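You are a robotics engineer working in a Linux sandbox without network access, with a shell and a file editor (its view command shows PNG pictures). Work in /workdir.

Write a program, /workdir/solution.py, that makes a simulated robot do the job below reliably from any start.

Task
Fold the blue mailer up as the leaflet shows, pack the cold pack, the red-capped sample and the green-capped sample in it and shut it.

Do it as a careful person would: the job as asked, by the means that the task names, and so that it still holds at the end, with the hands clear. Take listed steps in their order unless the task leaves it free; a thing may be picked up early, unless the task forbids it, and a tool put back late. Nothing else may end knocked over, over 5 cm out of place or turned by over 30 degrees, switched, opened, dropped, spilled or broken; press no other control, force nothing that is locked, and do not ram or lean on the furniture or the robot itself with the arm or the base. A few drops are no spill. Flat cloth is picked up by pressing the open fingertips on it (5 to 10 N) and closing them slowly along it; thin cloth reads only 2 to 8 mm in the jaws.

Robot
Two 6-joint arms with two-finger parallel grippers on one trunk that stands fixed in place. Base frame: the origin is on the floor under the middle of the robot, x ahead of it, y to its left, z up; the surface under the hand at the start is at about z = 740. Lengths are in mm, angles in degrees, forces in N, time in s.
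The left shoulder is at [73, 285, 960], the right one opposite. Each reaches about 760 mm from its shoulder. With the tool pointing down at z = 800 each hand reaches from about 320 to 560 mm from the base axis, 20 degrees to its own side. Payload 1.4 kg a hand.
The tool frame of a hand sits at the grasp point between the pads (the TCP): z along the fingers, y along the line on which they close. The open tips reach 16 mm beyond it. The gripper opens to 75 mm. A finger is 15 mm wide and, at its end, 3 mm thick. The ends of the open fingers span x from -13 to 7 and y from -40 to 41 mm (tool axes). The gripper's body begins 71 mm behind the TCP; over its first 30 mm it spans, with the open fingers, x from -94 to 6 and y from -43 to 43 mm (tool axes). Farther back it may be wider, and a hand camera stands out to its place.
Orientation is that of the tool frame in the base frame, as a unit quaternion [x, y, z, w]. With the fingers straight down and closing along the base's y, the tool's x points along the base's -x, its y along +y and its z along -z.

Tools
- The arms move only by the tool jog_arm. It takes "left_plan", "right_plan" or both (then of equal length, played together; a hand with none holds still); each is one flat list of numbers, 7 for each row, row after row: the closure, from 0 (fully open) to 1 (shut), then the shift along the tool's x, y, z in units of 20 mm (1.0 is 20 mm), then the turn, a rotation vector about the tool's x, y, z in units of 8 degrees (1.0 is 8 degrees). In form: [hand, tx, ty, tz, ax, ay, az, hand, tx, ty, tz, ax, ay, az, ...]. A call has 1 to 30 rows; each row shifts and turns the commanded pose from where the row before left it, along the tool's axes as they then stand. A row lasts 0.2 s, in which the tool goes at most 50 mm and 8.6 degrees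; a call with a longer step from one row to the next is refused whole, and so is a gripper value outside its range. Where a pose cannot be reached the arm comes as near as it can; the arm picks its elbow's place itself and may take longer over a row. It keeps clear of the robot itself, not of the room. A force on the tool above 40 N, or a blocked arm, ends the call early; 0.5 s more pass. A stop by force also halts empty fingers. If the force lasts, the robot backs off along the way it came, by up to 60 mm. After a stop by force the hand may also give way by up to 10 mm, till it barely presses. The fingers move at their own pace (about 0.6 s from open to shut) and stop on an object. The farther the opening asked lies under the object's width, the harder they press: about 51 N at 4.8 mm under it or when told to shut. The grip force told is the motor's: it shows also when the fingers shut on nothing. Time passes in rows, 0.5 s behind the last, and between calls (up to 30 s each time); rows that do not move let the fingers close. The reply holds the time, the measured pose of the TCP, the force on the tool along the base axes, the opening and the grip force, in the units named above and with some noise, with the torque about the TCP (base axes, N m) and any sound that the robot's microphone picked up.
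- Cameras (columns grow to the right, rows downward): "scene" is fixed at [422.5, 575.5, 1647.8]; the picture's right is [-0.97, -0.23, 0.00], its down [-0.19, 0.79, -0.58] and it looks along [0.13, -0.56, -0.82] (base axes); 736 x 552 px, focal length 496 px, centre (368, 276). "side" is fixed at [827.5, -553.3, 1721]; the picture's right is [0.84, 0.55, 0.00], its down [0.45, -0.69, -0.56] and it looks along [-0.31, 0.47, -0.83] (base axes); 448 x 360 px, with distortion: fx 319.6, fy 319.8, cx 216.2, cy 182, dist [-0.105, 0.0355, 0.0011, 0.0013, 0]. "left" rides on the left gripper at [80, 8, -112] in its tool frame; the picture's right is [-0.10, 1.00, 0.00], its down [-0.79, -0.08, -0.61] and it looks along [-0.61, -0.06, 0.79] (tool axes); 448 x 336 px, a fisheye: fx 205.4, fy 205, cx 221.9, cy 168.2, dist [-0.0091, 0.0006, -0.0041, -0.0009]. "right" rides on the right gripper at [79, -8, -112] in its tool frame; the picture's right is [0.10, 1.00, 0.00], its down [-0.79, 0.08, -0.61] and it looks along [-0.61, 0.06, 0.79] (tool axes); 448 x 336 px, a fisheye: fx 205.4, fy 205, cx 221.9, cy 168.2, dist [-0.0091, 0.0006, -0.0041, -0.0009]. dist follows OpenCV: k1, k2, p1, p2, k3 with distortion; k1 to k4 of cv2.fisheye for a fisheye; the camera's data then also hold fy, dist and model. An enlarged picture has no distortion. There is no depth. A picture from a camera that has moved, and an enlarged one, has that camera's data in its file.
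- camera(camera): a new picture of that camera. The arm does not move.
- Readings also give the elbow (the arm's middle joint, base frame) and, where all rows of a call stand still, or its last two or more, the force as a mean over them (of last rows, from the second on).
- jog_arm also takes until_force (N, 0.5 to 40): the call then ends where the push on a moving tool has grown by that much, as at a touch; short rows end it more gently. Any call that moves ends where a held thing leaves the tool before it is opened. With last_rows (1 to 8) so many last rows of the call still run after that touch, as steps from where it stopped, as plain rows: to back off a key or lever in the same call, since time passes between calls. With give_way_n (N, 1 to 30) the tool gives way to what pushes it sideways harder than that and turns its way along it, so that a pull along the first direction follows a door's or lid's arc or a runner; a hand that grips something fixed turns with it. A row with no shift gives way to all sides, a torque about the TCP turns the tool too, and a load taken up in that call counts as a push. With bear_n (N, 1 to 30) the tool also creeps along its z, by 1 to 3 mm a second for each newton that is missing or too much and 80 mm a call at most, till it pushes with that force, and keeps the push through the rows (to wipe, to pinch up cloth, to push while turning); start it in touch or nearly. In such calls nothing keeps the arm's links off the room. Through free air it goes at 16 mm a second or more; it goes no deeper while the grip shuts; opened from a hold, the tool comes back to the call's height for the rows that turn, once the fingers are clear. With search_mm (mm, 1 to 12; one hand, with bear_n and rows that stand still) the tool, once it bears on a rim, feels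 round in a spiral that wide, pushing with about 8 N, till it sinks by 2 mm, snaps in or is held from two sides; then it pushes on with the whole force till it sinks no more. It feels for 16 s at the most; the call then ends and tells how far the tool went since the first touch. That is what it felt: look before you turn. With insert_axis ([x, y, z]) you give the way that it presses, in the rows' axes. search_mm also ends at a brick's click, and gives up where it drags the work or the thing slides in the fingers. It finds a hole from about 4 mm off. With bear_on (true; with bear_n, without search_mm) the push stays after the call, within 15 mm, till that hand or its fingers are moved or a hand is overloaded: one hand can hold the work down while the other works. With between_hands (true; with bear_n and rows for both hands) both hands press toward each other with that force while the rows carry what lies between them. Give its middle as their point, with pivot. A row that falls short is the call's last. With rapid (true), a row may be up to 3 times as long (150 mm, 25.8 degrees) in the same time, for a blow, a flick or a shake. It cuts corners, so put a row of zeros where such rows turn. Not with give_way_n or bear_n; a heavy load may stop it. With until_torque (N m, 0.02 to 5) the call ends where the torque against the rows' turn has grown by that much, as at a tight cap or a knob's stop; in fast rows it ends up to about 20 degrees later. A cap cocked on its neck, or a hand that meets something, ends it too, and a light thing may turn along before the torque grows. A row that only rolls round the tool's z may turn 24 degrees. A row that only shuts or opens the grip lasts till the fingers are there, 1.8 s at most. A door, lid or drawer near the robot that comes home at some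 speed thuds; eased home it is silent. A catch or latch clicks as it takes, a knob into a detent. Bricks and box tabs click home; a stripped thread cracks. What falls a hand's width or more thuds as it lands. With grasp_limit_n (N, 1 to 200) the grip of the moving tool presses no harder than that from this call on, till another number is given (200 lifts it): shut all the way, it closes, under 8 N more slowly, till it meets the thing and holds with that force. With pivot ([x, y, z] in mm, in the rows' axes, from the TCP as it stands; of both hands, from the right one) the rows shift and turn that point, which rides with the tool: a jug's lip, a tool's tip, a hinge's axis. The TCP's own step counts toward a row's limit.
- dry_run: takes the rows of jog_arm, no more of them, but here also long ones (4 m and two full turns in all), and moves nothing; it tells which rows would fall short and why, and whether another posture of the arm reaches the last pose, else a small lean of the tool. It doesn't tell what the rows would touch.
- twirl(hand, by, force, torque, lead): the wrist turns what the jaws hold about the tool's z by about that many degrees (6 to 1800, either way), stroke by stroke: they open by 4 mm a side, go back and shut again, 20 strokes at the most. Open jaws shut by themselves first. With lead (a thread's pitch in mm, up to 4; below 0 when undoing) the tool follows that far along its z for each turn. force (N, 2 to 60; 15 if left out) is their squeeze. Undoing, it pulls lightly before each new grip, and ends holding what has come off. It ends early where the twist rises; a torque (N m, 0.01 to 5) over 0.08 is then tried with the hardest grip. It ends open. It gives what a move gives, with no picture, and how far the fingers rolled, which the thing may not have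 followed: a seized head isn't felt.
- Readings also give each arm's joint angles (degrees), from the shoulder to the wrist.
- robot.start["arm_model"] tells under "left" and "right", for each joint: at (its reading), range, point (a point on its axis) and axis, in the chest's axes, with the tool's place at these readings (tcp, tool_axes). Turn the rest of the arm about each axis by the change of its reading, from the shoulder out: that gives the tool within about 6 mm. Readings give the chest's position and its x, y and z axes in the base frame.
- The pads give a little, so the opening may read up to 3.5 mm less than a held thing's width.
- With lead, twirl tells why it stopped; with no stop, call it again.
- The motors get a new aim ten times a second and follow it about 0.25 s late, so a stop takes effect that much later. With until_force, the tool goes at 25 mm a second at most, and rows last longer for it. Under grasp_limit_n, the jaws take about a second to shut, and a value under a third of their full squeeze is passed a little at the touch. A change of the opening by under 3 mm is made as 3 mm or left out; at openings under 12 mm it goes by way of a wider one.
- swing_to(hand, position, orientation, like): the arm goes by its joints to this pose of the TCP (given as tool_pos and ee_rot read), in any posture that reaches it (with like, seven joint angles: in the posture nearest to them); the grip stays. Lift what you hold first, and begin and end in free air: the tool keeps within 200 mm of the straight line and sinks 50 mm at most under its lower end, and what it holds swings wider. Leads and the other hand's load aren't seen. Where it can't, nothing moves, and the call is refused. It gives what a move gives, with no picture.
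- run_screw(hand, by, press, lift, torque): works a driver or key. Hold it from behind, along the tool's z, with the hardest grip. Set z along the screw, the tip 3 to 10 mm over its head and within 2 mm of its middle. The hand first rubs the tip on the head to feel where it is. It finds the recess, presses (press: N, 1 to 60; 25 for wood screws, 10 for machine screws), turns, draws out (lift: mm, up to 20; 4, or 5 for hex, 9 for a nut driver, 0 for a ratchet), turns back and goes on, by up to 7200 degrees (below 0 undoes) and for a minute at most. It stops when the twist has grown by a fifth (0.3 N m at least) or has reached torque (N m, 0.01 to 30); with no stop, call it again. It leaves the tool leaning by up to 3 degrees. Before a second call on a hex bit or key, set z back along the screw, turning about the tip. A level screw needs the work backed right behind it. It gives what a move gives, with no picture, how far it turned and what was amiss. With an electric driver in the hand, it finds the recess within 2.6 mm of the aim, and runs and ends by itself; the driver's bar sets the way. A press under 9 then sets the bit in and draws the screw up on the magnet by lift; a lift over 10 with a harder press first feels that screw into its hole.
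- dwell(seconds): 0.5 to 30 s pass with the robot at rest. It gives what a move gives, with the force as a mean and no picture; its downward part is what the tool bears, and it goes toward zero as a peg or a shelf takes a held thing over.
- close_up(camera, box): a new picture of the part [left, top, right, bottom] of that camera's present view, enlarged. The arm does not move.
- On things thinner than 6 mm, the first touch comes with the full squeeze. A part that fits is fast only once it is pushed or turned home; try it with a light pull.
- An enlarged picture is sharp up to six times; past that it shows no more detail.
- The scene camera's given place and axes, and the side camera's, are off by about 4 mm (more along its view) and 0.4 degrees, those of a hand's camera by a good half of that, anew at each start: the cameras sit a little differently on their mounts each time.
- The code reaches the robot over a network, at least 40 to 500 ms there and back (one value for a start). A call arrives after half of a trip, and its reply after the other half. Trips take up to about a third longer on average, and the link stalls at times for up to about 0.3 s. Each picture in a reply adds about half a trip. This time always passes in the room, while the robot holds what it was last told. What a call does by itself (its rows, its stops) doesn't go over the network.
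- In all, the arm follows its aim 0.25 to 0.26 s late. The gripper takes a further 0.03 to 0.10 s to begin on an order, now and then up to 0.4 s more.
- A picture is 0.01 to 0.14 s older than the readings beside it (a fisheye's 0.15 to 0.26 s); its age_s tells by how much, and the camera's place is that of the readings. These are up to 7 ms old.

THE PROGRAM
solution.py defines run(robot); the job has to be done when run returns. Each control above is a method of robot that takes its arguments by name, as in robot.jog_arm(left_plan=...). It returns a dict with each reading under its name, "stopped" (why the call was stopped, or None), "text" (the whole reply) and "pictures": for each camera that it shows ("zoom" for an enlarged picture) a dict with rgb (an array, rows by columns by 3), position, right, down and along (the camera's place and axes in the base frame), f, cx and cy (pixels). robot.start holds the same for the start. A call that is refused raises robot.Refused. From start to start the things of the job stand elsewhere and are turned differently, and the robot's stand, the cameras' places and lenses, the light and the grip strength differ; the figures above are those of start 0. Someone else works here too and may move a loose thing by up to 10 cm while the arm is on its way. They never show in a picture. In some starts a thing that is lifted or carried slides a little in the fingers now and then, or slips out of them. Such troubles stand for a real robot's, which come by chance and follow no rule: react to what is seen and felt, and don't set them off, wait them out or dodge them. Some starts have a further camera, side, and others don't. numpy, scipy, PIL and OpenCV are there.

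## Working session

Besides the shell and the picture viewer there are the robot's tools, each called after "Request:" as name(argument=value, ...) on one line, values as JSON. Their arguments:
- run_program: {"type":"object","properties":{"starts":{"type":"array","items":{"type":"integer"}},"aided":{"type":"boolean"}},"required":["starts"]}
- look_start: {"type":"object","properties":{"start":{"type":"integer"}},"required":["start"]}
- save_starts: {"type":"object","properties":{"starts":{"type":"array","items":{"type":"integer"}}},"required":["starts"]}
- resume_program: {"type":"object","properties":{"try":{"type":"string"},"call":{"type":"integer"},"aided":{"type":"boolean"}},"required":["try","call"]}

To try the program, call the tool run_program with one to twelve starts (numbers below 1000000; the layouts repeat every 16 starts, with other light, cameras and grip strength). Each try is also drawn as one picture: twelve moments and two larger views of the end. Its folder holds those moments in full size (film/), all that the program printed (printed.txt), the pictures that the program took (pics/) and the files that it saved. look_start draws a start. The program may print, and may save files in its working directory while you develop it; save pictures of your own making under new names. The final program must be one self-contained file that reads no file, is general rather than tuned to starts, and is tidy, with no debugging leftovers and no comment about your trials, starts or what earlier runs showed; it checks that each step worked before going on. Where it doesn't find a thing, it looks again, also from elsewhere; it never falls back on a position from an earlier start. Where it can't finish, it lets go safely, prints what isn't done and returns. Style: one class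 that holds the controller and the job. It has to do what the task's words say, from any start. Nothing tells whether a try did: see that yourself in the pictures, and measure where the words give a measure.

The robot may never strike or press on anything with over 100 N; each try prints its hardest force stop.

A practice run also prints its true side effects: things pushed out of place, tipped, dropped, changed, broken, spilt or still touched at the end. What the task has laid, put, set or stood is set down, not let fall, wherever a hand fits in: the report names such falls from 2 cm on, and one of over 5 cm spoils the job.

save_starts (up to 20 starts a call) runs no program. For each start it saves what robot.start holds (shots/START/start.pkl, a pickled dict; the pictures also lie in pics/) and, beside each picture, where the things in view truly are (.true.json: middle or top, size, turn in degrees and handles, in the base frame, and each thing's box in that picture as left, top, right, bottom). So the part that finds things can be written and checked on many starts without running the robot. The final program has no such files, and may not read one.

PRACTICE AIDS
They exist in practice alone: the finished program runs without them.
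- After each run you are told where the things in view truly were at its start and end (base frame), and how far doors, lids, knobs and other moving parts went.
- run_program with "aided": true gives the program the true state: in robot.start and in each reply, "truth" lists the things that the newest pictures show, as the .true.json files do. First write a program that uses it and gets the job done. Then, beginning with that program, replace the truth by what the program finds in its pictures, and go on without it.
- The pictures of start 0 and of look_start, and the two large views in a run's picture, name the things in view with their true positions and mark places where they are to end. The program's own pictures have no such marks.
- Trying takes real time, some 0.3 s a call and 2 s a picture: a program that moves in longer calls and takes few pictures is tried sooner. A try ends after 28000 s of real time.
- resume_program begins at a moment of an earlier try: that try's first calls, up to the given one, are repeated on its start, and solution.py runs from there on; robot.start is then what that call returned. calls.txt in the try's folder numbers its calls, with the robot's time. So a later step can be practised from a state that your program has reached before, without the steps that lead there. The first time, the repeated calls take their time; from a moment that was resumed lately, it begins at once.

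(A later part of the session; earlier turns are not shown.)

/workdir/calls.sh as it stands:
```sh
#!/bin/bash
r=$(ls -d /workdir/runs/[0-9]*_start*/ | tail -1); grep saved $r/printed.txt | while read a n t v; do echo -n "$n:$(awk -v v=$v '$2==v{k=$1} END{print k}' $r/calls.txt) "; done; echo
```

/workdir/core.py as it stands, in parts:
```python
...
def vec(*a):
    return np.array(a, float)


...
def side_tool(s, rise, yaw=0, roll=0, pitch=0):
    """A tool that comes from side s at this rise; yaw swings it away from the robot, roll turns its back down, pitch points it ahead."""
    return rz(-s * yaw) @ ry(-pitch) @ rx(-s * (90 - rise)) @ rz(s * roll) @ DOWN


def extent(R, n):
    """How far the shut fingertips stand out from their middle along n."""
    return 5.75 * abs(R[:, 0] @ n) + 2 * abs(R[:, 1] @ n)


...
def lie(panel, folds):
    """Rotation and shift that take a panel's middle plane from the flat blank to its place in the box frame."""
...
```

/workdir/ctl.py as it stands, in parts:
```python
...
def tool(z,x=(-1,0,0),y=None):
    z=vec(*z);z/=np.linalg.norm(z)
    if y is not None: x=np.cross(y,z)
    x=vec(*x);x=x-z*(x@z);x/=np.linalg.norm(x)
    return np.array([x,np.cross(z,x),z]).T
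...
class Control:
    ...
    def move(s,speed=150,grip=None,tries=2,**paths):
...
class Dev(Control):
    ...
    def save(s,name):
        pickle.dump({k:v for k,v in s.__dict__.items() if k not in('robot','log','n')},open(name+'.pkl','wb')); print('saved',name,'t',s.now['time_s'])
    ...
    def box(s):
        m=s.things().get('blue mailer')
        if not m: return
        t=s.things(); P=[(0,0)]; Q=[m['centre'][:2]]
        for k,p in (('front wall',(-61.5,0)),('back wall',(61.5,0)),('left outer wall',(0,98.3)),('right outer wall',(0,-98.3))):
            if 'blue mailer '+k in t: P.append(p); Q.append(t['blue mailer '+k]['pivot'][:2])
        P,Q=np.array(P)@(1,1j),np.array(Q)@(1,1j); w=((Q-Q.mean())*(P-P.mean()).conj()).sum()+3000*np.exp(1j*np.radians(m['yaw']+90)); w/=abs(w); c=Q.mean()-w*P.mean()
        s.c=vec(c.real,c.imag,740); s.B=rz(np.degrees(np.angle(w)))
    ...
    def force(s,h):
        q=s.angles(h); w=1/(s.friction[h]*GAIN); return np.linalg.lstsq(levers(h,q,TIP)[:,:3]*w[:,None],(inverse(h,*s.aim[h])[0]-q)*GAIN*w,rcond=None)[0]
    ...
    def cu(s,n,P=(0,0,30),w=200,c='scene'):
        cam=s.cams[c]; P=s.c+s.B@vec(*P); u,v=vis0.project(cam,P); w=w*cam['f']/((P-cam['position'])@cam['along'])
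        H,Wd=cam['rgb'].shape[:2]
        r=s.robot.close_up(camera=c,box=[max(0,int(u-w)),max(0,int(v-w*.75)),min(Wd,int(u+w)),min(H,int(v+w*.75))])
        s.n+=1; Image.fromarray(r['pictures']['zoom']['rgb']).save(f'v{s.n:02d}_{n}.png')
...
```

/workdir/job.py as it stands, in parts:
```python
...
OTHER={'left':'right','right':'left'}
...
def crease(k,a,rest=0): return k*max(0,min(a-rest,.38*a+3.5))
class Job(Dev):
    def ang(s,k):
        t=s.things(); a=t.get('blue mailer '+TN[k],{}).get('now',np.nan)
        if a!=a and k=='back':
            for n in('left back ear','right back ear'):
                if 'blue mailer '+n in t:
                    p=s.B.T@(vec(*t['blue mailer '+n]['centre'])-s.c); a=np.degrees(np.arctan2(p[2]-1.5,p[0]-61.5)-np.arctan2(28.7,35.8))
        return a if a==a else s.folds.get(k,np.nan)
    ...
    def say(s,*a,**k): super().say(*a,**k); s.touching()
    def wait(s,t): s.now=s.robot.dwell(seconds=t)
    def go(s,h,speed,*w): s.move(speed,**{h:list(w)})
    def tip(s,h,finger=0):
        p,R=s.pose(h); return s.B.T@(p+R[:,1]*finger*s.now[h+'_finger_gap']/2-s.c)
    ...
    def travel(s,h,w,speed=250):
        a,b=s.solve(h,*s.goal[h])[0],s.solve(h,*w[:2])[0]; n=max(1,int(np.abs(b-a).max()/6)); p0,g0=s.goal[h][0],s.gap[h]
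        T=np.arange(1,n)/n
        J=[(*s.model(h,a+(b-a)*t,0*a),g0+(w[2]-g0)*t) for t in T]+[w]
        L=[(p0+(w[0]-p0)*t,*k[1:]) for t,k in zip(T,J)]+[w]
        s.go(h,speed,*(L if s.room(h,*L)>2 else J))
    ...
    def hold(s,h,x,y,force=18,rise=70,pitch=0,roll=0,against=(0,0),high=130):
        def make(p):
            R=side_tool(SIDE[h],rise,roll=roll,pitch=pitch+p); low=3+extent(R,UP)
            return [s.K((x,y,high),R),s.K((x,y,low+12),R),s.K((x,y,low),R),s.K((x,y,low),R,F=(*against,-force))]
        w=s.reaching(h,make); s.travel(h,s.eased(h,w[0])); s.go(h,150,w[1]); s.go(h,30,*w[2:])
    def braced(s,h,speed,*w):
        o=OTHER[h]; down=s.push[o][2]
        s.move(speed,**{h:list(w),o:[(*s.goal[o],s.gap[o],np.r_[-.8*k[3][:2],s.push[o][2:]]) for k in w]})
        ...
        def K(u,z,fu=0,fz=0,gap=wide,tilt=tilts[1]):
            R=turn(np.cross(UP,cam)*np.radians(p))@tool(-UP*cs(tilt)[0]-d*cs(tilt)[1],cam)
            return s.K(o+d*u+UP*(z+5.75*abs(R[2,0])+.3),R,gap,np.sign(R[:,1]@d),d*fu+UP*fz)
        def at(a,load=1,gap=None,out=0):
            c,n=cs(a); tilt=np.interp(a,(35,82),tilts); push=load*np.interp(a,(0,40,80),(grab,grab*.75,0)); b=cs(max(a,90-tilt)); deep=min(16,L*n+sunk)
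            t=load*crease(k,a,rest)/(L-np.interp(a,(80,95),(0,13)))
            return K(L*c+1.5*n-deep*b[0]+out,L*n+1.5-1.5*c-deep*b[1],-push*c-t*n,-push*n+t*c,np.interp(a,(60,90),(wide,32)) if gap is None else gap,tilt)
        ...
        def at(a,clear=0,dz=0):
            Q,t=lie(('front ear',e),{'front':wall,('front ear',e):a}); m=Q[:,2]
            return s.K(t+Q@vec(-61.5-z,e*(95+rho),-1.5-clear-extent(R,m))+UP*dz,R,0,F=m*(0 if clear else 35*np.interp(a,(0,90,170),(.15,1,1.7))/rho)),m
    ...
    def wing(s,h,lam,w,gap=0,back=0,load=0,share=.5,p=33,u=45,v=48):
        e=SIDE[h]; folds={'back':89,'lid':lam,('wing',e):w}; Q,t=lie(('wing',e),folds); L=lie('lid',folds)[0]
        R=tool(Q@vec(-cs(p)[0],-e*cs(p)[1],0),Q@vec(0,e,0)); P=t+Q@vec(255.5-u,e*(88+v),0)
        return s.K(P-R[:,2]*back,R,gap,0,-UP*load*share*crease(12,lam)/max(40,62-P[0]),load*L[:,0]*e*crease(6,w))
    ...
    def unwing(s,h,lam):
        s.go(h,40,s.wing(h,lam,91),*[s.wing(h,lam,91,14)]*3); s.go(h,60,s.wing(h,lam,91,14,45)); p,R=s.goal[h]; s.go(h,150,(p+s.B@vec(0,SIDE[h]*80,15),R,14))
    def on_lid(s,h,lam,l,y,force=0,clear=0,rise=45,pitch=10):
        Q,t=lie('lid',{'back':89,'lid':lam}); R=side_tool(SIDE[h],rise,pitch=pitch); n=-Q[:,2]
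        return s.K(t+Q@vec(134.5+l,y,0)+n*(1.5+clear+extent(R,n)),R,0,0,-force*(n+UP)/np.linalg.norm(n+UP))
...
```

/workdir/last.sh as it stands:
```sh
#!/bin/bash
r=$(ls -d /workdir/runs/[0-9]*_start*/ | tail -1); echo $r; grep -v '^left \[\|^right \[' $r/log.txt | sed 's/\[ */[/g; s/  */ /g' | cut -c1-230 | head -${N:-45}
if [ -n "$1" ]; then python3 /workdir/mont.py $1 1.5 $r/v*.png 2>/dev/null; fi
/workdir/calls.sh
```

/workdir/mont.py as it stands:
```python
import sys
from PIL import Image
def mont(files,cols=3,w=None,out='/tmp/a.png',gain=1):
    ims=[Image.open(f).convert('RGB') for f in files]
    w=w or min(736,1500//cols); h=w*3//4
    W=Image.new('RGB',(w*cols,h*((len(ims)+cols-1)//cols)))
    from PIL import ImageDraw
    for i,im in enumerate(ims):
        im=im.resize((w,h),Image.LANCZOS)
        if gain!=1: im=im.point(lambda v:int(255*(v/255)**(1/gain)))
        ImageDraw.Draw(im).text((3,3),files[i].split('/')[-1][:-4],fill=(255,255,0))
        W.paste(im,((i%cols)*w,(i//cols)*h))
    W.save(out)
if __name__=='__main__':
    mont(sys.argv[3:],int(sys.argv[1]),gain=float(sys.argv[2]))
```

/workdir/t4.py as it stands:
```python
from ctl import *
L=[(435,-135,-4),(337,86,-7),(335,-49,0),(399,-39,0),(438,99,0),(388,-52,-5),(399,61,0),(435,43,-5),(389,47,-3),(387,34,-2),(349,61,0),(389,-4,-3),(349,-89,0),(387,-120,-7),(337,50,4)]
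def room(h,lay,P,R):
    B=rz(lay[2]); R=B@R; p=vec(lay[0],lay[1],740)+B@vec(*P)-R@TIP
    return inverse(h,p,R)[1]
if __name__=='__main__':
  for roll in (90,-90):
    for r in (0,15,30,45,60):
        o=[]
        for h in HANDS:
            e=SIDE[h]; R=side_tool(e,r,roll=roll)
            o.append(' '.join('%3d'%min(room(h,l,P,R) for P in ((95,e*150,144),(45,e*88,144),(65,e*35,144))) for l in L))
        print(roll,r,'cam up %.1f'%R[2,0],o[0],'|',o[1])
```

Request:
resume_program(try="071_start6", call=297, aided=true)

```text
start 6: the program ran to its end; ended at 689 s after 15 calls; force stops 0; side effects: none; picture: runs/072_start6/film.png
truly, at the start (base frame, mm): blue mailer middle [399.0, 61.0, 741.0], turned -90.0 degrees; cold pack middle [406.0, 515.0, 748.0], turned 102.0 degrees; blue mailer inside top [403.0, 61.0, 743.0], turned -90.0 degrees; red-capped sample middle [334.0, -288.0, 748.0], turned -31.0 degrees; green-capped sample middle [502.0, -273.0, 748.0], turned -165.0 degrees; blue mailer left front ear middle [302.0, 184.0, 741.0], turned to -0.0 degrees (shut 90.0, open 0.0); blue mailer right front ear middle [302.0, -62.0, 741.0], turned to -0.0 degrees (shut 90.0, open 0.0); blue mailer front wall middle [301.0, 61.0, 741.0], turned to 0.0 degrees (shut 90.0, open 0.0); blue mailer left outer wall middle [399.0, 196.0, 741.0], turned to 0.0 degrees (shut 90.0, open 0.0); blue mailer left wall top middle [399.0, 236.0, 741.0], turned to 0.0 degrees (shut 90.0, open 0.0); blue mailer right outer wall middle [399.0, -74.0, 741.0], turned to 0.0 degrees (shut 90.0, open 0.0); blue mailer right wall top middle [399.0, -114.0, 741.0], turned to 0.0 degrees (shut 90.0, open 0.0); blue mailer left inner wall middle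 [399.0, 275.0, 741.0], turned to 0.0 degrees (shut 90.0, open 0.0); blue mailer right inner wall middle [399.0, -153.0, 741.0], turned to 0.0 degrees (shut 90.0, open 0.0); blue mailer left back ear middle [496.0, 184.0, 741.0], turned to 0.0 degrees (shut 90.0, open 0.0); blue mailer back wall middle [497.0, 61.0, 741.0], turned to -0.0 degrees (shut 90.0, open 0.0)
truly, at the end (base frame, mm): blue mailer middle [345.0, 15.0, 741.0], turned -113.0 degrees; cold pack middle [373.0, 56.0, 751.0], turned -24.0 degrees; blue mailer inside top [349.0, 14.0, 743.0], turned -113.0 degrees; red-capped sample middle [332.0, -36.0, 751.0], turned -22.0 degrees; green-capped sample middle [347.0, 10.0, 751.0], turned 157.0 degrees; blue mailer lid middle [382.0, 0.0, 871.0], turned to 18.8 degrees (shut 90.0, open 0.0); blue mailer left lid wing middle [394.0, 94.0, 862.0], turned to 80.6 degrees (shut 90.0, open 0.0); blue mailer left wall top middle [383.0, 103.0, 814.0], turned to 90.9 degrees (shut 90.0, open 0.0); blue mailer back wall middle [401.0, -8.0, 778.0], turned to 91.0 degrees (shut 90.0, open 0.0); blue mailer right lid wing middle [323.0, -74.0, 862.0], turned to 81.0 degrees (shut 90.0, open 0.0); blue mailer left outer wall middle [384.0, 106.0, 778.0], turned to 89.6 degrees (shut 90.0, open 0.0); blue mailer tuck flap middle [353.0, 12.0, 958.0], turned to -0.0 degrees (shut 90.0, open 0.0); blue mailer right wall top middle [308.0, -72.0, 815.0], turned to 87.0 degrees (shut 90.0, open 0.0); blue mailer right inner wall middle [310.0, -69.0, 779.0], turned to 92.5 degrees (shut 90.0, open 0.0); blue mailer right outer wall middle [307.0, -75.0, 778.0], turned to 89.6 degrees (shut 90.0, open 0.0); blue mailer front wall middle [288.0, 40.0, 778.0], turned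 to 89.5 degrees (shut 90.0, open 0.0)
truly, parts that move: blue mailer left front ear turns from 90 (shut) to 0 (open) degrees: -0 at the start, -0 to -0 on the way, -0 at the end; blue mailer right front ear turns from 90 (shut) to 0 (open) degrees: -0 at the start, -0 to 89.6 on the way, 89.5 at the end; blue mailer front wall turns from 90 (shut) to 0 (open) degrees: 0 at the start, 0 to 89.5 on the way, 89.5 at the end; blue mailer left outer wall turns from 90 (shut) to 0 (open) degrees: 0 at the start, 0 to 89.6 on the way, 89.6 at the end; blue mailer left wall top turns from 90 (shut) to 0 (open) degrees: 0 at the start, 0 to 91 on the way, 90.9 at the end; blue mailer right outer wall turns from 90 (shut) to 0 (open) degrees: 0 at the start, 0 to 89.6 on the way, 89.6 at the end; blue mailer right wall top turns from 90 (shut) to 0 (open) degrees: 0 at the start, 0 to 87.2 on the way, 87 at the end; blue mailer left inner wall turns from 90 (shut) to 0 (open) degrees: 0 at the start, 0 to 88.6 on the way, 88.6 at the end
saved l t 688.9
```

```bash
cd /workdir && ./last.sh 2
```

```text
/workdir/runs/072_start6/
663 one off l[-24.7 83.1 99.4] e[-1.6 0.1 -1.1] F[4.4 -0.4 -4.4] r[-66.3 -168.3 128. ] e[0.2 -1.6 0.3] F[-2.2 -0. 1.5] lw=96 rw=88 box[435 1 741] -1 t0
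671 on lid l[-24.6 83.2 99.3] e[-1.5 0.2 -1.3] F[4. -0.4 -3.9] r[33.6 -28.5 115.3] e[1.4 -3.5 -5.4] F[-2.8 0.9 -5.1] F=90 B=91 box[435 2 741] -1 t0
 near left {'tuck/fing': 3}
 near right {'lid/fing': 5}
676 other off l[-63.7 164.8 129.9] e[2.8 -2. 2.2] F[-0. 0. -1.4] r[21.4 -32.4 103.6] e[-10.8 -7.2 -17.1] F[-1.4 1. -3.3] lid=29 lw=87 box[407 0 741] -6 t0
 near right {'tuck/body': 4}
686 down r[-8. -50.7 40.1] e[-18.6 -23.9 -40.4] F[0.5 2. -2.8] lid=19 lw=81 rw=81 box[345 15 741] -23 t0
 near right {'wing-/motor': -1}
689 up r[34.6 -25.7 120.9] e[0.7 -0.8 -0.9] F[-0.8 -1. 0.9] box[345 15 741] -23 t0
 near right {'tuck/body': 0}
l:311 
```

```bash
cd /workdir && cat > solution.py <<'E'
import sys; sys.path.insert(0,'/workdir')
from job import *
def run(robot):
    s=Job(robot,load='/workdir/runs/037_start6/s0.pkl'); K=s.K; h='right'
    try:
        s.hold('left',20,80,20,rise=55)
        for name,R in (('end',side_tool(-1,90)),('side45',side_tool(-1,45)),('pitch35',side_tool(-1,80,pitch=35))):
            z=3+extent(R,UP); s.travel(h,K((0,-40,30),R)); s.go(h,60,K((0,-40,z),R),K((0,-40,z),R,F=(0,0,-8)))
            o=[]
            for y in (-55,-70,-85,-100,-115):
                s.go(h,20,K((0,y,z),R,F=(0,0,-8))); F=s.force(h); o.append(f"{s.tip(h)[1]:.0f}:{F[1]:.1f}/{F[2]:.1f}")
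            s.box(); print(name,*o,s.c,file=s.log); s.go(h,60,K(s.tip(h),R),K(s.tip(h)+UP*30,R))
    except Trouble as e: print(e)
E
ls runs/037_start6/*.pkl
```

```text
runs/037_start6/s0.pkl
runs/037_start6/s1.pkl
runs/037_start6/s2.pkl
```

Request:
resume_program(try="037_start6", call=4, aided=true)

```text
start 6: the program ran to its end; ended at 62 s after 27 calls; force stops 0; side effects: lab box is still touched; picture: runs/073_start6/film.png
truly, at the start (base frame, mm): blue mailer middle [399.0, 61.0, 741.0], turned -90.0 degrees; cold pack middle [406.0, 515.0, 748.0], turned 102.0 degrees; blue mailer inside top [403.0, 61.0, 743.0], turned -90.0 degrees; red-capped sample middle [334.0, -288.0, 748.0], turned -31.0 degrees; green-capped sample middle [502.0, -273.0, 748.0], turned -165.0 degrees; blue mailer left front ear middle [302.0, 184.0, 741.0], turned to -0.0 degrees (shut 90.0, open 0.0); blue mailer right front ear middle [302.0, -62.0, 741.0], turned to -0.0 degrees (shut 90.0, open 0.0); blue mailer front wall middle [301.0, 61.0, 741.0], turned to 0.0 degrees (shut 90.0, open 0.0); blue mailer left outer wall middle [399.0, 196.0, 741.0], turned to 0.0 degrees (shut 90.0, open 0.0); blue mailer left wall top middle [399.0, 236.0, 741.0], turned to 0.0 degrees (shut 90.0, open 0.0); blue mailer right outer wall middle [399.0, -74.0, 741.0], turned to 0.0 degrees (shut 90.0, open 0.0); blue mailer right wall top middle [399.0, -114.0, 741.0], turned to 0.0 degrees (shut 90.0, open 0.0); blue mailer left inner wall middle [399.0, 275.0, 741.0], turned to 0.0 degrees (shut 90.0, open 0.0); blue mailer right inner wall middle [399.0, -153.0, 741.0], turned to 0.0 degrees (shut 90.0, open 0.0); blue mailer left back ear middle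 [496.0, 184.0, 741.0], turned to 0.0 degrees (shut 90.0, open 0.0); blue mailer back wall middle [497.0, 61.0, 741.0], turned to -0.0 degrees (shut 90.0, open 0.0)
truly, at the end (base frame, mm): blue mailer middle [399.0, 61.0, 741.0], turned -90.0 degrees; cold pack middle [406.0, 515.0, 748.0], turned 102.0 degrees; blue mailer inside top [403.0, 61.0, 743.0], turned -90.0 degrees; red-capped sample middle [334.0, -288.0, 748.0], turned -31.0 degrees; green-capped sample middle [502.0, -273.0, 748.0], turned -165.0 degrees; blue mailer left outer wall middle [399.0, 196.0, 741.0], turned to 0.0 degrees (shut 90.0, open 0.0); blue mailer right outer wall middle [399.0, -74.0, 742.0], turned to -0.0 degrees (shut 90.0, open 0.0); blue mailer right wall top middle [399.0, -114.0, 742.0], turned to 0.0 degrees (shut 90.0, open 0.0); blue mailer left back ear middle [496.0, 184.0, 742.0], turned to 0.0 degrees (shut 90.0, open 0.0); blue mailer left wall top middle [399.0, 236.0, 742.0], turned to -0.0 degrees (shut 90.0, open 0.0); blue mailer right front ear middle [302.0, -62.0, 742.0], turned to 0.0 degrees (shut 90.0, open 0.0); blue mailer left front ear middle [302.0, 183.0, 742.0], turned to 0.0 degrees (shut 90.0, open 0.0); blue mailer right inner wall middle [399.0, -153.0, 742.0], turned to -0.0 degrees (shut 90.0, open 0.0); blue mailer back wall middle [497.0, 61.0, 741.0], turned to 0.0 degrees (shut 90.0, open 0.0); blue mailer right back ear middle [496.0, -62.0, 742.0], turned to 0.0 degrees (shut 90.0, open 0.0); blue mailer left inner wall middle [399.0, 275.0, 742.0], turned to -0.0 degrees (shut 90.0, open 0.0)
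truly, parts that move: blue mailer left front ear turns from 90 (shut) to 0 (open) degrees: -0 at the start, -0 to -0 on the way, 0 at the end; blue mailer right front ear turns from 90 (shut) to 0 (open) degrees: -0 at the start, -0 to -0 on the way, 0 at the end; blue mailer front wall turns from 90 (shut) to 0 (open) degrees: 0 at the start, 0 to 0 on the way, 0 at the end; blue mailer left outer wall turns from 90 (shut) to 0 (open) degrees: 0 at the start, 0 to 0 on the way, 0 at the end; blue mailer left wall top turns from 90 (shut) to 0 (open) degrees: 0 at the start, 0 to 0 on the way, -0 at the end; blue mailer right outer wall turns from 90 (shut) to 0 (open) degrees: 0 at the start, 0 to 0 on the way, -0 at the end; blue mailer right wall top turns from 90 (shut) to 0 (open) degrees: 0 at the start, 0 to 0 on the way, 0 at the end; blue mailer left inner wall turns from 90 (shut) to 0 (open) degrees: 0 at the start, 0 to 0 on the way, -0 at the end
```

```bash
cd /workdir && ./last.sh
```

```text
/workdir/runs/073_start6/
end -42:-2.1/-4.0 -49:-3.8/-2.7 -62:-3.7/-4.9 -77:-3.4/-4.6 -90:-4.0/-3.5 [398.9 61. 740. ]
side45 -50:-4.5/-4.3 -65:-4.4/-4.3 -80:-4.6/-4.3 -94:-5.1/-3.8 -112:-4.2/-4.5 [398.9 61. 740. ]
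pitch35 -47:-2.1/-4.7 -59:-3.1/-2.9 -72:-4.1/-1.3 -86:-4.5/-0.7 -102:-4.2/-0.7 [398.9 61. 740. ]
```

```bash
cd /workdir && cat > t8.py <<'E'
from t4 import *
import geo
def cs(a): return np.cos(np.radians(a)),np.sin(np.radians(a))
def tk(e,lam,th,r,c,rho=35,y=68):
    Q,t=lie('tuck',{'back':89,'lid':lam,'tuck':th})
    z=Q@vec(-cs(r)[1],-e*cs(r)[0],0); x=c*Q@vec(cs(r)[0],-e*cs(r)[1],0)
    return t+Q@vec(255.5+rho,e*y,0),tool(z,x)
if __name__=='__main__':
  phis=range(30,181,15); print('phi',*['%4d'%p for p in phis])
  for lay in ((435,0,0),(480,0,0),(480,80,0),(450,50,30),(450,-50,-30)):
    for c in (1,-1):
      for r in (-30,-15,0,15,30,45):
        o=[room('right',lay,*tk(-1,min(p,45+max(0,p-150)*.8),p-min(p,45+max(0,p-150)*.8),r,c)) for p in phis]
        if sum(v>5 for v in o)>=5: print(lay,'cam>tip' if c>0 else 'cam>hinge',r,*['%4d'%max(v,-99) for v in o])
E
python3 t8.py
```

```text
phi   30   45   60   75   90  105  120  135  150  165  180
(435, 0, 0) cam>tip -15  -67  -80  -91  -76  -48  -13    6    8   10   13   16
(480, 80, 0) cam>tip -15  -41  -54  -57  -35    1    3    6   10   14   19   23
(480, 80, 0) cam>tip 0  -33  -18   -3   11   13   14   14   14   14    8    2
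(450, 50, 30) cam>tip 30   16   19   14   10    8  -25  -47  -57  -59  -56  -99
(450, 50, 30) cam>tip 45   35   33   28   25    7  -23  -43  -54  -57  -48  -99
(450, -50, -30) cam>tip -30  -63  -66  -63  -54   -5    7   15   23   32   32   24
(450, -50, -30) cam>tip -15  -54  -45  -37  -25  -10    6   19   26   25   20   10
```

```bash
cd /workdir && cat > t9.py <<'E'
from t8 import *
phis=range(30,121,10); print('phi',*['%4d'%p for p in phis])
for lay in ((435,0,0),(470,0,0),(470,60,0),(470,-60,0)):
    for c in (1,-1):
      for r in (20,35,50,65,80,100):
        o=[room('right',lay,*tk(-1,min(p,85),p-min(p,85),r,c,45,55)) for p in phis]
        o2=[room('right',lay,*tk(-1,min(p,42),p-min(p,42),r,c,45,55)) for p in phis]
        if sum(v>5 for v in o)>=4: print(lay,'tip  ' if c>0 else 'hinge',r,*['%3d'%max(v,-99) for v in o],'|',*['%3d'%max(v,-99) for v in o2[3:]])
E
python3 t9.py
```

```text
phi   30   40   50   60   70   80   90  100  110  120
(435, 0, 0) tip   20   8  10  12  16  -3 -20 -32 -40 -47 -53 |  16  15   3  -8 -18 -28 -36
(435, 0, 0) tip   35  11  12  14  16  -5 -30 -45 -54 -61 -66 |  17  17   0 -17 -31 -42 -51
(435, 0, 0) tip   50  10  11  12  11  -5 -38 -55 -64 -70 -73 |  15  13  -2 -25 -43 -54 -62
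(435, 0, 0) tip   65   6   6   7   9   4 -36 -57 -68 -74 -78 |  11  11   0 -29 -49 -62 -69
(435, 0, 0) hinge 20  29  31  20  11 -15 -41 -54 -60 -63 -65 |  17  11  -7 -24 -37 -47 -52
(435, 0, 0) hinge 35  47  34  20   9  -9 -43 -58 -65 -69 -70 |  16  10  -5 -29 -45 -56 -61
(435, 0, 0) hinge 50  56  40  25  13   4 -33 -53 -63 -68 -71 |  20  13   0 -26 -46 -58 -64
(435, 0, 0) hinge 65  59  49  34  22  14 -14 -41 -56 -65 -70 |  28  20  10 -18 -41 -55 -63
(435, 0, 0) hinge 80  46  61  46  34  26   7 -27 -51 -65 -70 |  39  31  24  -8 -36 -54 -63
(435, 0, 0) hinge 100  24  39  40  30  20  11  -5 -63 -75 -77 |  32  23  15   6 -40 -60 -68
(470, 0, 0) tip   20   9  11  14  16   4 -11 -23 -32 -39 -45 |  17  20   9  -1 -12 -21 -29
(470, 0, 0) tip   35  13  14  15  17   2 -19 -35 -44 -52 -58 |  18  21   5  -9 -23 -34 -43
(470, 0, 0) tip   50  12  12  13  16   2 -26 -44 -54 -61 -66 |  17  20   3 -17 -33 -45 -54
(470, 0, 0) tip   65   8   8   9  12   9 -26 -48 -60 -67 -71 |  13  17   4 -20 -40 -53 -61
(470, 0, 0) hinge 20  27  30  27  18  -6 -29 -43 -50 -55 -57 |  25  16   0 -16 -29 -38 -44
(470, 0, 0) hinge 35  45  41  27  16  -1 -31 -48 -56 -61 -64 |  23  17   0 -20 -36 -47 -53
(470, 0, 0) hinge 50  54  47  31  19   8 -25 -45 -56 -62 -65 |  26  18   4 -19 -38 -50 -57
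(470, 0, 0) hinge 65  57  55  39  26  18 -11 -36 -51 -60 -64 |  32  25  12 -14 -35 -49 -57
(470, 0, 0) hinge 80  45  63  50  38  29   6 -24 -45 -58 -64 |  43  35  24  -5 -30 -47 -56
(470, 0, 0) hinge 100  23  41  42  33  23  15  -6 -48 -64 -68 |  34  26  19   7 -30 -50 -59
(470, 60, 0) tip   50   4   5   7  11   7 -17 -34 -45 -53 -58 |  12  16   7 -10 -26 -38 -46
(470, 60, 0) hinge 20  35  39  32  19  -2 -22 -34 -41 -45 -48 |  30  16   2 -10 -21 -29 -35
(470, 60, 0) hinge 35  52  47  34  24   4 -20 -35 -44 -50 -53 |  30  23   5 -12 -26 -37 -43
(470, 60, 0) hinge 50  60  54  40  28  16 -11 -31 -43 -50 -55 |  35  28  10 -10 -27 -39 -47
(470, 60, 0) hinge 65  56  62  50  38  30   1 -22 -38 -48 -54 |  43  36  20  -3 -24 -38 -47
(470, 60, 0) hinge 80  39  58  56  46  37  19 -10 -34 -48 -54 |  49  42  33   4 -20 -37 -47
(470, 60, 0) hinge 100   7  30  41  31  21  12   7 -42 -56 -57 |  32  23  16  12 -24 -43 -51
(470, -60, 0) tip   20  17  17  17  17  13  -8 -24 -37 -47 -56 |  17  17  13  -2 -16 -29 -40
(470, -60, 0) tip   35  25  25  25  23   6 -19 -37 -49 -58 -65 |  26  26   7 -11 -27 -40 -50
(470, -60, 0) tip   50  21  21  22  16   2 -31 -50 -61 -68 -73 |  23  17   2 -20 -39 -51 -60
(470, -60, 0) tip   65  16  16  17  12   3 -39 -59 -69 -74 -77 |  19  12   0 -28 -48 -60 -68
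(470, -60, 0) tip   80  10  10  10  11   4 -34 -59 -71 -77 -80 |  13  12   4 -29 -52 -65 -72
(470, -60, 0) hinge 20  20  21  22  16  -2 -31 -48 -57 -63 -67 |  23  18   0 -19 -35 -46 -55
(470, -60, 0) hinge 35  39  39  24  11  -4 -41 -58 -66 -70 -73 |  19  12  -2 -27 -45 -56 -62
(470, -60, 0) hinge 50  46  42  25  11   1 -41 -60 -69 -73 -74 |  19  11   0 -30 -49 -60 -66
(470, -60, 0) hinge 65  50  47  31  16   7 -28 -52 -64 -71 -73 |  24  15   5 -25 -47 -60 -66
(470, -60, 0) hinge 80  48  56  39  26  16  -9 -39 -57 -68 -72 |  32  23  15 -16 -41 -56 -65
(470, -60, 0) hinge 100  32  49  45  35  26  19 -20 -54 -70 -75 |  37  30  24  -2 -36 -55 -65
```

```bash
cd /workdir && python3 - <<'E'
s=open('job.py').read()
s=s[:s.index("    def on_lid(")]+'''    def tuck_grip(s,h,lam,gap=0,back=0,load=0,r=70):
        e=SIDE[h]; Q,t=lie('tuck',{'back':89,'lid':lam}); R=tool(Q@vec(-cs(r)[1],-e*cs(r)[0],0),Q@vec(0,e,0)); P=t+Q@vec(255.5+46,e*45,0)
        return s.K(P-R[:,2]*back,R,gap,0,-UP*load*crease(10,lam)/(62-P[0]))
    def anchor(s,h,force=16):
        e=SIDE[h]; R=side_tool(e,40,pitch=10); z=76+extent(R,UP); at=lambda y,dz,F=0:s.K((10,e*y,z+dz),R,F=(0,0,-F))
        s.travel(h,at(170,40)); s.go(h,100,at(95,12)); s.go(h,30,at(95,0),at(95,0,force))
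    def set_lid(s,h,lam=42,top=70):
        o=OTHER[h]; e=SIDE[h]; s.go(o,40,s.wing(o,lam,96,load=1,share=1)); s.unwing(h,lam); s.say('one off')
        w=s.tuck_grip(h,lam-2,40,50); s.travel(h,(w[0]+s.B@vec(0,e*90,0),*w[1:])); s.go(h,150,w); s.go(h,60,s.tuck_grip(h,lam-2,40)); s.move(40,30,**{h:[s.tuck_grip(h,lam-2)]}); s.wait(.5); s.say(f"pinched {s.now[h+'_finger_gap']}")
        s.go(h,40,s.tuck_grip(h,lam,load=1)); s.unwing(o,lam); s.say('other off'); s.box()
        s.go(h,40,*[s.tuck_grip(h,a,load=1) for a in np.linspace(lam,top,8)]); s.say('down',[h]); s.box(); s.anchor(o); s.wait(3); s.say('anchored'); s.cu('w',(0,0,80),c='side')
        s.go(h,40,*[s.tuck_grip(h,a,load=(a-40)/30) for a in np.linspace(top,42,6)],*[s.tuck_grip(h,42,40)]*3); s.go(h,80,s.tuck_grip(h,42,40,50)); s.say('up',[h]); s.box()
    def on_tuck(s,h,lam,th,Mt=0,Ml=0,clear=0,rho=40):
        Q,t=lie('tuck',{'back':89,'lid':lam,'tuck':th}); R=ry(-np.interp(lam+th,(90,180),(15,48)))@DOWN; m=Q[:,2]; N=Mt/rho
        T=np.clip((Ml-N*(rho+121*cs(th)[0]))/(121*cs(th)[1]+1),-.5*N,.5*N)
        return s.K(t+Q@vec(255.5+rho,-SIDE[h]*45,-1.5-clear-extent(R,m)),R,0,0,m*N+Q[:,0]*T)
    def tuck(s,h,lam=40):
        w=s.on_tuck(h,lam-8,0,clear=15); s.go(h,100,(s.goal[h][0]+UP*20,s.goal[h][1],0)); s.travel(h,(w[0]+UP*35,*w[1:])); s.go(h,80,w); s.say('above',[h])
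        keys=np.array([(lam-8,0,0,0),(60,3,50,200),(86,10,100,400),(83,40,230,400),(77,76,280,300),(68,86,300,150),(52,92,300,-50),(50,113,360,0),(70,113,380,280)],float)
        for a,b in zip(keys,keys[1:]):
            s.braced(h,35,*[s.on_tuck(h,*(a+(b-a)*t)) for t in np.linspace(0,1,6)[1:]]); s.say(f'{b}',[h])
        s.cu('in',(0,0,80),c='side'); s.braced(h,35,s.on_tuck(h,70,100),s.on_tuck(h,66,95,clear=12)); s.say('off',[h])
'''
open('job.py','w').write(s)
E
cat > solution.py <<'E'
import sys; sys.path.insert(0,'/workdir')
from job import *
def run(robot):
    s=Job(robot,load='/workdir/runs/071_start6/k.pkl'); K=s.K
    try:
        s.set_lid('right'); s.save('l'); s.tuck('right'); s.save('m'); s.cu('box',(0,0,80),c='side')
    except Trouble as e: print(e)
E
```

```text
(no output)
```

Request:
resume_program(try="071_start6", call=297, aided=true)

```text
start 6: the program ran to its end; ended at 707 s after 22 calls; force stops 0; side effects: lab box left roll is still touched; picture: runs/074_start6/film.png
truly, at the start (base frame, mm): blue mailer middle [399.0, 61.0, 741.0], turned -90.0 degrees; cold pack middle [406.0, 515.0, 748.0], turned 102.0 degrees; blue mailer inside top [403.0, 61.0, 743.0], turned -90.0 degrees; red-capped sample middle [334.0, -288.0, 748.0], turned -31.0 degrees; green-capped sample middle [502.0, -273.0, 748.0], turned -165.0 degrees; blue mailer left front ear middle [302.0, 184.0, 741.0], turned to -0.0 degrees (shut 90.0, open 0.0); blue mailer right front ear middle [302.0, -62.0, 741.0], turned to -0.0 degrees (shut 90.0, open 0.0); blue mailer front wall middle [301.0, 61.0, 741.0], turned to 0.0 degrees (shut 90.0, open 0.0); blue mailer left outer wall middle [399.0, 196.0, 741.0], turned to 0.0 degrees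 (shut 90.0, open 0.0); blue mailer left wall top middle [399.0, 236.0, 741.0], turned to 0.0 degrees (shut 90.0, open 0.0); blue mailer right outer wall middle [399.0, -74.0, 741.0], turned to 0.0 degrees (shut 90.0, open 0.0); blue mailer right wall top middle [399.0, -114.0, 741.0], turned to 0.0 degrees (shut 90.0, open 0.0); blue mailer left inner wall middle [399.0, 275.0, 741.0], turned to 0.0 degrees (shut 90.0, open 0.0); blue mailer right inner wall middle [399.0, -153.0, 741.0], turned to 0.0 degrees (shut 90.0, open 0.0); blue mailer left back ear middle [496.0, 184.0, 741.0], turned to 0.0 degrees (shut 90.0, open 0.0); blue mailer back wall middle [497.0, 61.0, 741.0], turned to -0.0 degrees (shut 90.0, open 0.0)
truly, at the end (base frame, mm): blue mailer middle [434.0, 1.0, 741.0], turned -91.0 degrees; cold pack middle [442.0, 50.0, 751.0], turned -2.0 degrees; blue mailer inside top [438.0, 1.0, 743.0], turned -91.0 degrees; red-capped sample middle [438.0, -51.0, 751.0], turned -1.0 degrees; green-capped sample middle [436.0, -3.0, 751.0], turned 179.0 degrees; blue mailer left wall top middle [436.0, 96.0, 814.0], turned to 90.9 degrees (shut 90.0, open 0.0); blue mailer left lid wing middle [436.0, 89.0, 840.0], turned to 88.3 degrees (shut 90.0, open 0.0); blue mailer left outer wall middle [436.0, 100.0, 778.0], turned to 89.6 degrees (shut 90.0, open 0.0); blue mailer left inner wall middle [436.0, 93.0, 778.0], turned to 88.5 degrees (shut 90.0, open 0.0); blue mailer left front ear middle [402.0, 97.0, 777.0], turned to 89.6 degrees (shut 90.0, open 0.0); blue mailer lid middle [454.0, 1.0, 859.0], turned to 41.5 degrees (shut 90.0, open 0.0); blue mailer tuck flap middle [392.0, 2.0, 928.0], turned to -1.2 degrees (shut 90.0, open 0.0); blue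 mailer back wall middle [495.0, 0.0, 778.0], turned to 91.0 degrees (shut 90.0, open 0.0); blue mailer front wall middle [373.0, 2.0, 778.0], turned to 89.5 degrees (shut 90.0, open 0.0); blue mailer right lid wing middle [432.0, -86.0, 840.0], turned to 88.3 degrees (shut 90.0, open 0.0); blue mailer right wall top middle [433.0, -94.0, 815.0], turned to 86.9 degrees (shut 90.0, open 0.0)
truly, parts that move: blue mailer left front ear turns from 90 (shut) to 0 (open) degrees: -0 at the start, -0 to 89.6 on the way, 89.6 at the end; blue mailer right front ear turns from 90 (shut) to 0 (open) degrees: -0 at the start, -0 to 89.6 on the way, 89.6 at the end; blue mailer front wall turns from 90 (shut) to 0 (open) degrees: 0 at the start, 0 to 89.5 on the way, 89.5 at the end; blue mailer left outer wall turns from 90 (shut) to 0 (open) degrees: 0 at the start, 0 to 89.6 on the way, 89.6 at the end; blue mailer left wall top turns from 90 (shut) to 0 (open) degrees: 0 at the start, 0 to 90.9 on the way, 90.9 at the end; blue mailer right outer wall turns from 90 (shut) to 0 (open) degrees: 0 at the start, 0 to 89.6 on the way, 89.6 at the end; blue mailer right wall top turns from 90 (shut) to 0 (open) degrees: 0 at the start, 0 to 87 on the way, 86.9 at the end; blue mailer left inner wall turns from 90 (shut) to 0 (open) degrees: 0 at the start, 0 to 88.6 on the way, 88.5 at the end
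saved l t 706.4
right hand out of reach -182 [433.8  46.2 998.8] [ 41.2  57.5 -76.   99.2  -6.6  43.2]
```

```bash
cd /workdir && ./last.sh 2
```

```text
/workdir/runs/074_start6/
663 one off l[-24.8 83. 99.1] e[-1.6 0.1 -1.4] F[5.4 -0.7 -4.8] r[-66.6 -168.3 128.8] e[-0.1 -1.6 1. ] F[-1.8 0.2 2.3] lw=96 rw=88 box[435 1 741] -1 t0
677 pinched 2.2 l[-24.4 83.6 99. ] e[-1.3 0.6 -1.6] F[5. -0.7 -4.6] r[-42.5 -46.9 199.3] e[-0.3 -1.9 -4.9] F[0.4 0.5 0.2] F=90 B=91 tuck=-3 box[437 1 742] -1 t0
 hands 36 body/body cmd 38 body/fing
683 other off l[-64.3 164. 131.4] e[2.2 -2.7 3.6] F[2.6 -0.4 -1.6] r[-45.2 -48.1 197.5] e[1.5 -3.1 -3.1] F[-4.4 -1.2 3.6] tuck=1 lw=88 box[436 1 741] -1 t0
687 down r[-93.1 -47.6 133. ] e[-0. -2.6 -1.4] F[-3.7 -0.9 0.8] lid=67 box[435 1 741] -1 t0
700 anchored l[9.3 96.5 73.4] e[-0.7 1.5 -5.1] F[-0.6 0.2 -15.6] r[-92.5 -47.9 132.4] e[-0.2 -2.7 -1.9] F[-3.5 -0.9 0.8] box[435 1 741] -1 t0
706 up r[-79.5 -64.1 235.2] e[-1.9 -2. -0.8] F[-1.7 -0.7 2.4] lid=42 tuck=-1 box[434 1 741] -1 t0
l:318 
```

```bash
cd /workdir && python3 - <<'E'
s=open('job.py').read()
s=s.replace("np.interp(lam+th,(90,180),(15,48))","np.interp(lam+th,(130,180),(30,48))")
s=s.replace("w=s.on_tuck(h,lam-8,0,clear=15); s.go(h,100,(s.goal[h][0]+UP*20,s.goal[h][1],0)); s.travel(h,(w[0]+UP*35,*w[1:])); s.go(h,80,w)","w=s.on_tuck(h,lam,0,clear=14); s.travel(h,(w[0]+vec(-35,0,50),ry(-10)@w[1],0)); s.go(h,80,w)").replace("(lam-8,0,0,0)","(lam,0,0,0)")
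open('job.py','w').write(s)
E
cat > solution.py <<'E'
import sys; sys.path.insert(0,'/workdir')
from job import *
def run(robot):
    s=Job(robot,load='/workdir/runs/074_start6/l.pkl'); K=s.K
    try:
        s.tuck('right'); s.save('m'); s.cu('box',(0,0,80),c='side')
    except Trouble as e: print(e)
E
```

```text
(no output)
```

Request:
resume_program(try="074_start6", call=318, aided=true)

```text
start 6: the program ran to its end; ended at 735 s after 13 calls; force stops 0; side effects: lab box left dust is still touched; lab box left roll is still touched; picture: runs/075_start6/film.png
truly, at the start (base frame, mm): blue mailer middle [399.0, 61.0, 741.0], turned -90.0 degrees; cold pack middle [406.0, 515.0, 748.0], turned 102.0 degrees; blue mailer inside top [403.0, 61.0, 743.0], turned -90.0 degrees; red-capped sample middle [334.0, -288.0, 748.0], turned -31.0 degrees; green-capped sample middle [502.0, -273.0, 748.0], turned -165.0 degrees; blue mailer left front ear middle [302.0, 184.0, 741.0], turned to -0.0 degrees (shut 90.0, open 0.0); blue mailer right front ear middle [302.0, -62.0, 741.0], turned to -0.0 degrees (shut 90.0, open 0.0); blue mailer front wall middle [301.0, 61.0, 741.0], turned to 0.0 degrees (shut 90.0, open 0.0); blue mailer left outer wall middle [399.0, 196.0, 741.0], turned to 0.0 degrees (shut 90.0, open 0.0); blue mailer left wall top middle [399.0, 236.0, 741.0], turned to 0.0 degrees (shut 90.0, open 0.0); blue mailer right outer wall middle [399.0, -74.0, 741.0], turned to 0.0 degrees (shut 90.0, open 0.0); blue mailer right wall top middle [399.0, -114.0, 741.0], turned to 0.0 degrees (shut 90.0, open 0.0); blue mailer left inner wall middle [399.0, 275.0, 741.0], turned to 0.0 degrees (shut 90.0, open 0.0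); blue mailer right inner wall middle [399.0, -153.0, 741.0], turned to 0.0 degrees (shut 90.0, open 0.0); blue mailer left back ear middle [496.0, 184.0, 741.0], turned to 0.0 degrees (shut 90.0, open 0.0); blue mailer back wall middle [497.0, 61.0, 741.0], turned to -0.0 degrees (shut 90.0, open 0.0)
truly, at the end (base frame, mm): blue mailer middle [434.0, 2.0, 741.0], turned -91.0 degrees; cold pack middle [442.0, 50.0, 751.0], turned -2.0 degrees; blue mailer inside top [438.0, 2.0, 743.0], turned -91.0 degrees; red-capped sample middle [437.0, -51.0, 751.0], turned -1.0 degrees; green-capped sample middle [436.0, -2.0, 751.0], turned 179.0 degrees; blue mailer left wall top middle [436.0, 97.0, 814.0], turned to 94.2 degrees (shut 90.0, open 0.0); blue mailer left lid wing middle [434.0, 89.0, 793.0], turned to 89.5 degrees (shut 90.0, open 0.0); blue mailer tuck flap middle [343.0, 4.0, 830.0], turned to 1.4 degrees (shut 90.0, open 0.0); blue mailer left outer wall middle [436.0, 101.0, 778.0], turned to 89.6 degrees (shut 90.0, open 0.0); blue mailer left inner wall middle [436.0, 93.0, 778.0], turned to 85.3 degrees (shut 90.0, open 0.0); blue mailer left front ear middle [403.0, 98.0, 776.0], turned to 89.5 degrees (shut 90.0, open 0.0); blue mailer front wall middle [373.0, 3.0, 778.0], turned to 90.7 degrees (shut 90.0, open 0.0); blue mailer lid middle [435.0, 2.0, 821.0], turned to 83.2 degrees (shut 90.0, open 0.0); blue mailer back wall middle [495.0, 1.0, 778.0], turned to 90.9 degrees (shut 90.0, open 0.0); blue mailer right front ear middle [399.0, -92.0, 776.0], turned to 89.6 degrees (shut 90.0, open 0.0); blue mailer right lid wing middle [430.0, -85.0, 793.0], turned to 89.1 degrees (shut 90.0, open 0.0)
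truly, parts that move: blue mailer left front ear turns from 90 (shut) to 0 (open) degrees: -0 at the start, -0 to 89.8 on the way, 89.5 at the end; blue mailer right front ear turns from 90 (shut) to 0 (open) degrees: -0 at the start, -0 to 89.6 on the way, 89.6 at the end; blue mailer front wall turns from 90 (shut) to 0 (open) degrees: 0 at the start, 0 to 90.7 on the way, 90.7 at the end; blue mailer left outer wall turns from 90 (shut) to 0 (open) degrees: 0 at the start, 0 to 90.2 on the way, 89.6 at the end; blue mailer left wall top turns from 90 (shut) to 0 (open) degrees: 0 at the start, 0 to 94.2 on the way, 94.2 at the end; blue mailer right outer wall turns from 90 (shut) to 0 (open) degrees: 0 at the start, 0 to 89.6 on the way, 89.6 at the end; blue mailer right wall top turns from 90 (shut) to 0 (open) degrees: 0 at the start, 0 to 87 on the way, 85.5 at the end; blue mailer left inner wall turns from 90 (shut) to 0 (open) degrees: 0 at the start, 0 to 88.6 on the way, 85.3 at the end
saved m t 734.8
```

```bash
cd /workdir && ./last.sh 2
```

```text
/workdir/runs/075_start6/
712 above r[-22.4 43.3 211.6] e[-0.3 -1.7 -1.4] F[-0.9 -0.5 1.4] box[434 1 741] -1 t0
716 [60. 3. 50. 200.] r[-74.1 43.4 158.4] e[-0.8 -1.5 -2.9] F[-0.5 0.2 0.2] lid=59 tuck=2 box[434 1 741] -1 t0
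720 [86. 10. 100. 400.] r[-97.9 41.9 82.3] e[-0. -3.1 -3.2] F[0. 0.2 -2.3] lt=92 lid=86 box[434 1 741] -1 t0
721 [83. 40. 230. 400.] r[-72.7 42.5 78.2] e[19.1 -2.8 6.6] F[2.9 0.3 -3.3] lid=89 box[434 1 741] -1 t0
723 [77. 76. 280. 300.] r[-50.9 43.1 81.5] e[25.9 -2.3 11.3] F[0.5 -0.3 2.7] box[434 1 741] -1 t0
725 [68. 86. 300. 150.] r[-37.3 41.9 101.8] e[32.9 -3.6 13.9] F[0.1 -0.7 1.5] rt=86 li=87 lid=79 box[434 1 741] -1 t0
728 [52. 92. 300. -50.] r[-19.5 42.4 135.1] e[38.4 -3.2 14.4] F[0.1 -0.1 -1.5] box[434 1 741] -1 t0
729 [50. 113. 360. 0.] r[-12. 36.6 126.6] e[32.9 -8.9 9.5] F[-0.5 0. 1.9] box[434 1 741] -1 t0
732 [70. 113. 380. 280.] r[-17.5 37.6 97.5] e[36.6 -8. 19.8] F[-0.3 0.1 1.3] lid=77 box[434 1 741] -1 t0
735 off r[-75.5 44.7 93.2] e[0.4 -0.3 -0.4] F[-2. -0.3 2.8] lt=94 lid=83 box[434 2 741] -1 t0
m:330 
```

```bash
cd /workdir && cat > solution.py <<'E'
import sys; sys.path.insert(0,'/workdir')
from job import *
def run(robot):
    s=Job(robot,load='/workdir/runs/075_start6/m.pkl'); K=s.K; h='right'
    try:
        s.go(h,60,s.on_tuck(h,88,0,clear=12,rho=45),s.on_tuck(h,89,0,rho=45))
        for M in (150,250,320,380,440,500,560,620):
            lam,th=s.ang('lid'),s.ang('tuck')
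            if th>80: break
            s.braced(h,35,s.on_tuck(h,lam,th+4,M,M*(45+121*cs(th+4)[0])/45,rho=45)); s.say(f'{M}',[h])
        s.save('n')
    except Trouble as e: print(e)
E
```

```text
(no output)
```

Request:
resume_program(try="075_start6", call=330, aided=true)

```text
start 6: the program ran to its end; ended at 745 s after 9 calls; force stops 0; side effects: lab box flap is still touched; lab box left dust is still touched; lab box left roll is still touched; picture: runs/076_start6/film.png
truly, at the start (base frame, mm): blue mailer middle [399.0, 61.0, 741.0], turned -90.0 degrees; cold pack middle [406.0, 515.0, 748.0], turned 102.0 degrees; blue mailer inside top [403.0, 61.0, 743.0], turned -90.0 degrees; red-capped sample middle [334.0, -288.0, 748.0], turned -31.0 degrees; green-capped sample middle [502.0, -273.0, 748.0], turned -165.0 degrees; blue mailer left front ear middle [302.0, 184.0, 741.0], turned to -0.0 degrees (shut 90.0, open 0.0); blue mailer right front ear middle [302.0, -62.0, 741.0], turned to -0.0 degrees (shut 90.0, open 0.0); blue mailer front wall middle [301.0, 61.0, 741.0], turned to 0.0 degrees (shut 90.0, open 0.0); blue mailer left outer wall middle [399.0, 196.0, 741.0], turned to 0.0 degrees (shut 90.0, open 0.0); blue mailer left wall top middle [399.0, 236.0, 741.0], turned to 0.0 degrees (shut 90.0, open 0.0); blue mailer right outer wall middle [399.0, -74.0, 741.0], turned to 0.0 degrees (shut 90.0, open 0.0); blue mailer right wall top middle [399.0, -114.0, 741.0], turned to 0.0 degrees (shut 90.0, open 0.0); blue mailer left inner wall middle [399.0, 275.0, 741.0], turned to 0.0 degrees (shut 90.0, open 0.0); blue mailer right inner wall middle [399.0, -153.0, 741.0], turned to 0.0 degrees (shut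 90.0, open 0.0); blue mailer left back ear middle [496.0, 184.0, 741.0], turned to 0.0 degrees (shut 90.0, open 0.0); blue mailer back wall middle [497.0, 61.0, 741.0], turned to -0.0 degrees (shut 90.0, open 0.0)
truly, at the end (base frame, mm): red-capped sample middle [438.0, -51.0, 751.0], turned -1.0 degrees; green-capped sample middle [436.0, -2.0, 751.0], turned 179.0 degrees; blue mailer left wall top middle [436.0, 97.0, 814.0], turned to 94.7 degrees (shut 90.0, open 0.0); blue mailer tuck flap middle [351.0, 4.0, 796.0], turned to 45.8 degrees (shut 90.0, open 0.0); blue mailer left lid wing middle [435.0, 90.0, 789.0], turned to 88.8 degrees (shut 90.0, open 0.0); blue mailer left outer wall middle [436.0, 101.0, 778.0], turned to 89.6 degrees (shut 90.0, open 0.0); blue mailer front wall middle [373.0, 3.0, 778.0], turned to 91.1 degrees (shut 90.0, open 0.0); blue mailer lid middle [434.0, 2.0, 816.0], turned to 87.0 degrees (shut 90.0, open 0.0); blue mailer right lid wing middle [432.0, -85.0, 789.0], turned to 89.1 degrees (shut 90.0, open 0.0); blue mailer right inner wall middle [432.0, -89.0, 779.0], turned to 94.4 degrees (shut 90.0, open 0.0); blue mailer right wall top middle [432.0, -93.0, 815.0], turned to 85.1 degrees (shut 90.0, open 0.0); blue mailer right outer wall middle [432.0, -96.0, 778.0], turned to 89.7 degrees (shut 90.0, open 0.0)
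truly, parts that move: blue mailer left front ear turns from 90 (shut) to 0 (open) degrees: -0 at the start, -0 to -0 on the way, -0 at the end; blue mailer right front ear turns from 90 (shut) to 0 (open) degrees: -0 at the start, -0 to -0 on the way, -0 at the end; blue mailer front wall turns from 90 (shut) to 0 (open) degrees: 0 at the start, 0 to 91.1 on the way, 91.1 at the end; blue mailer left outer wall turns from 90 (shut) to 0 (open) degrees: 0 at the start, 0 to 90.2 on the way, 89.6 at the end; blue mailer left wall top turns from 90 (shut) to 0 (open) degrees: 0 at the start, 0 to 94.7 on the way, 94.7 at the end; blue mailer right outer wall turns from 90 (shut) to 0 (open) degrees: 0 at the start, 0 to 89.7 on the way, 89.7 at the end; blue mailer right wall top turns from 90 (shut) to 0 (open) degrees: 0 at the start, 0 to 86.9 on the way, 85.1 at the end; blue mailer left inner wall turns from 90 (shut) to 0 (open) degrees: 0 at the start, 0 to 88.5 on the way, 85 at the end
saved n t 744.5
```

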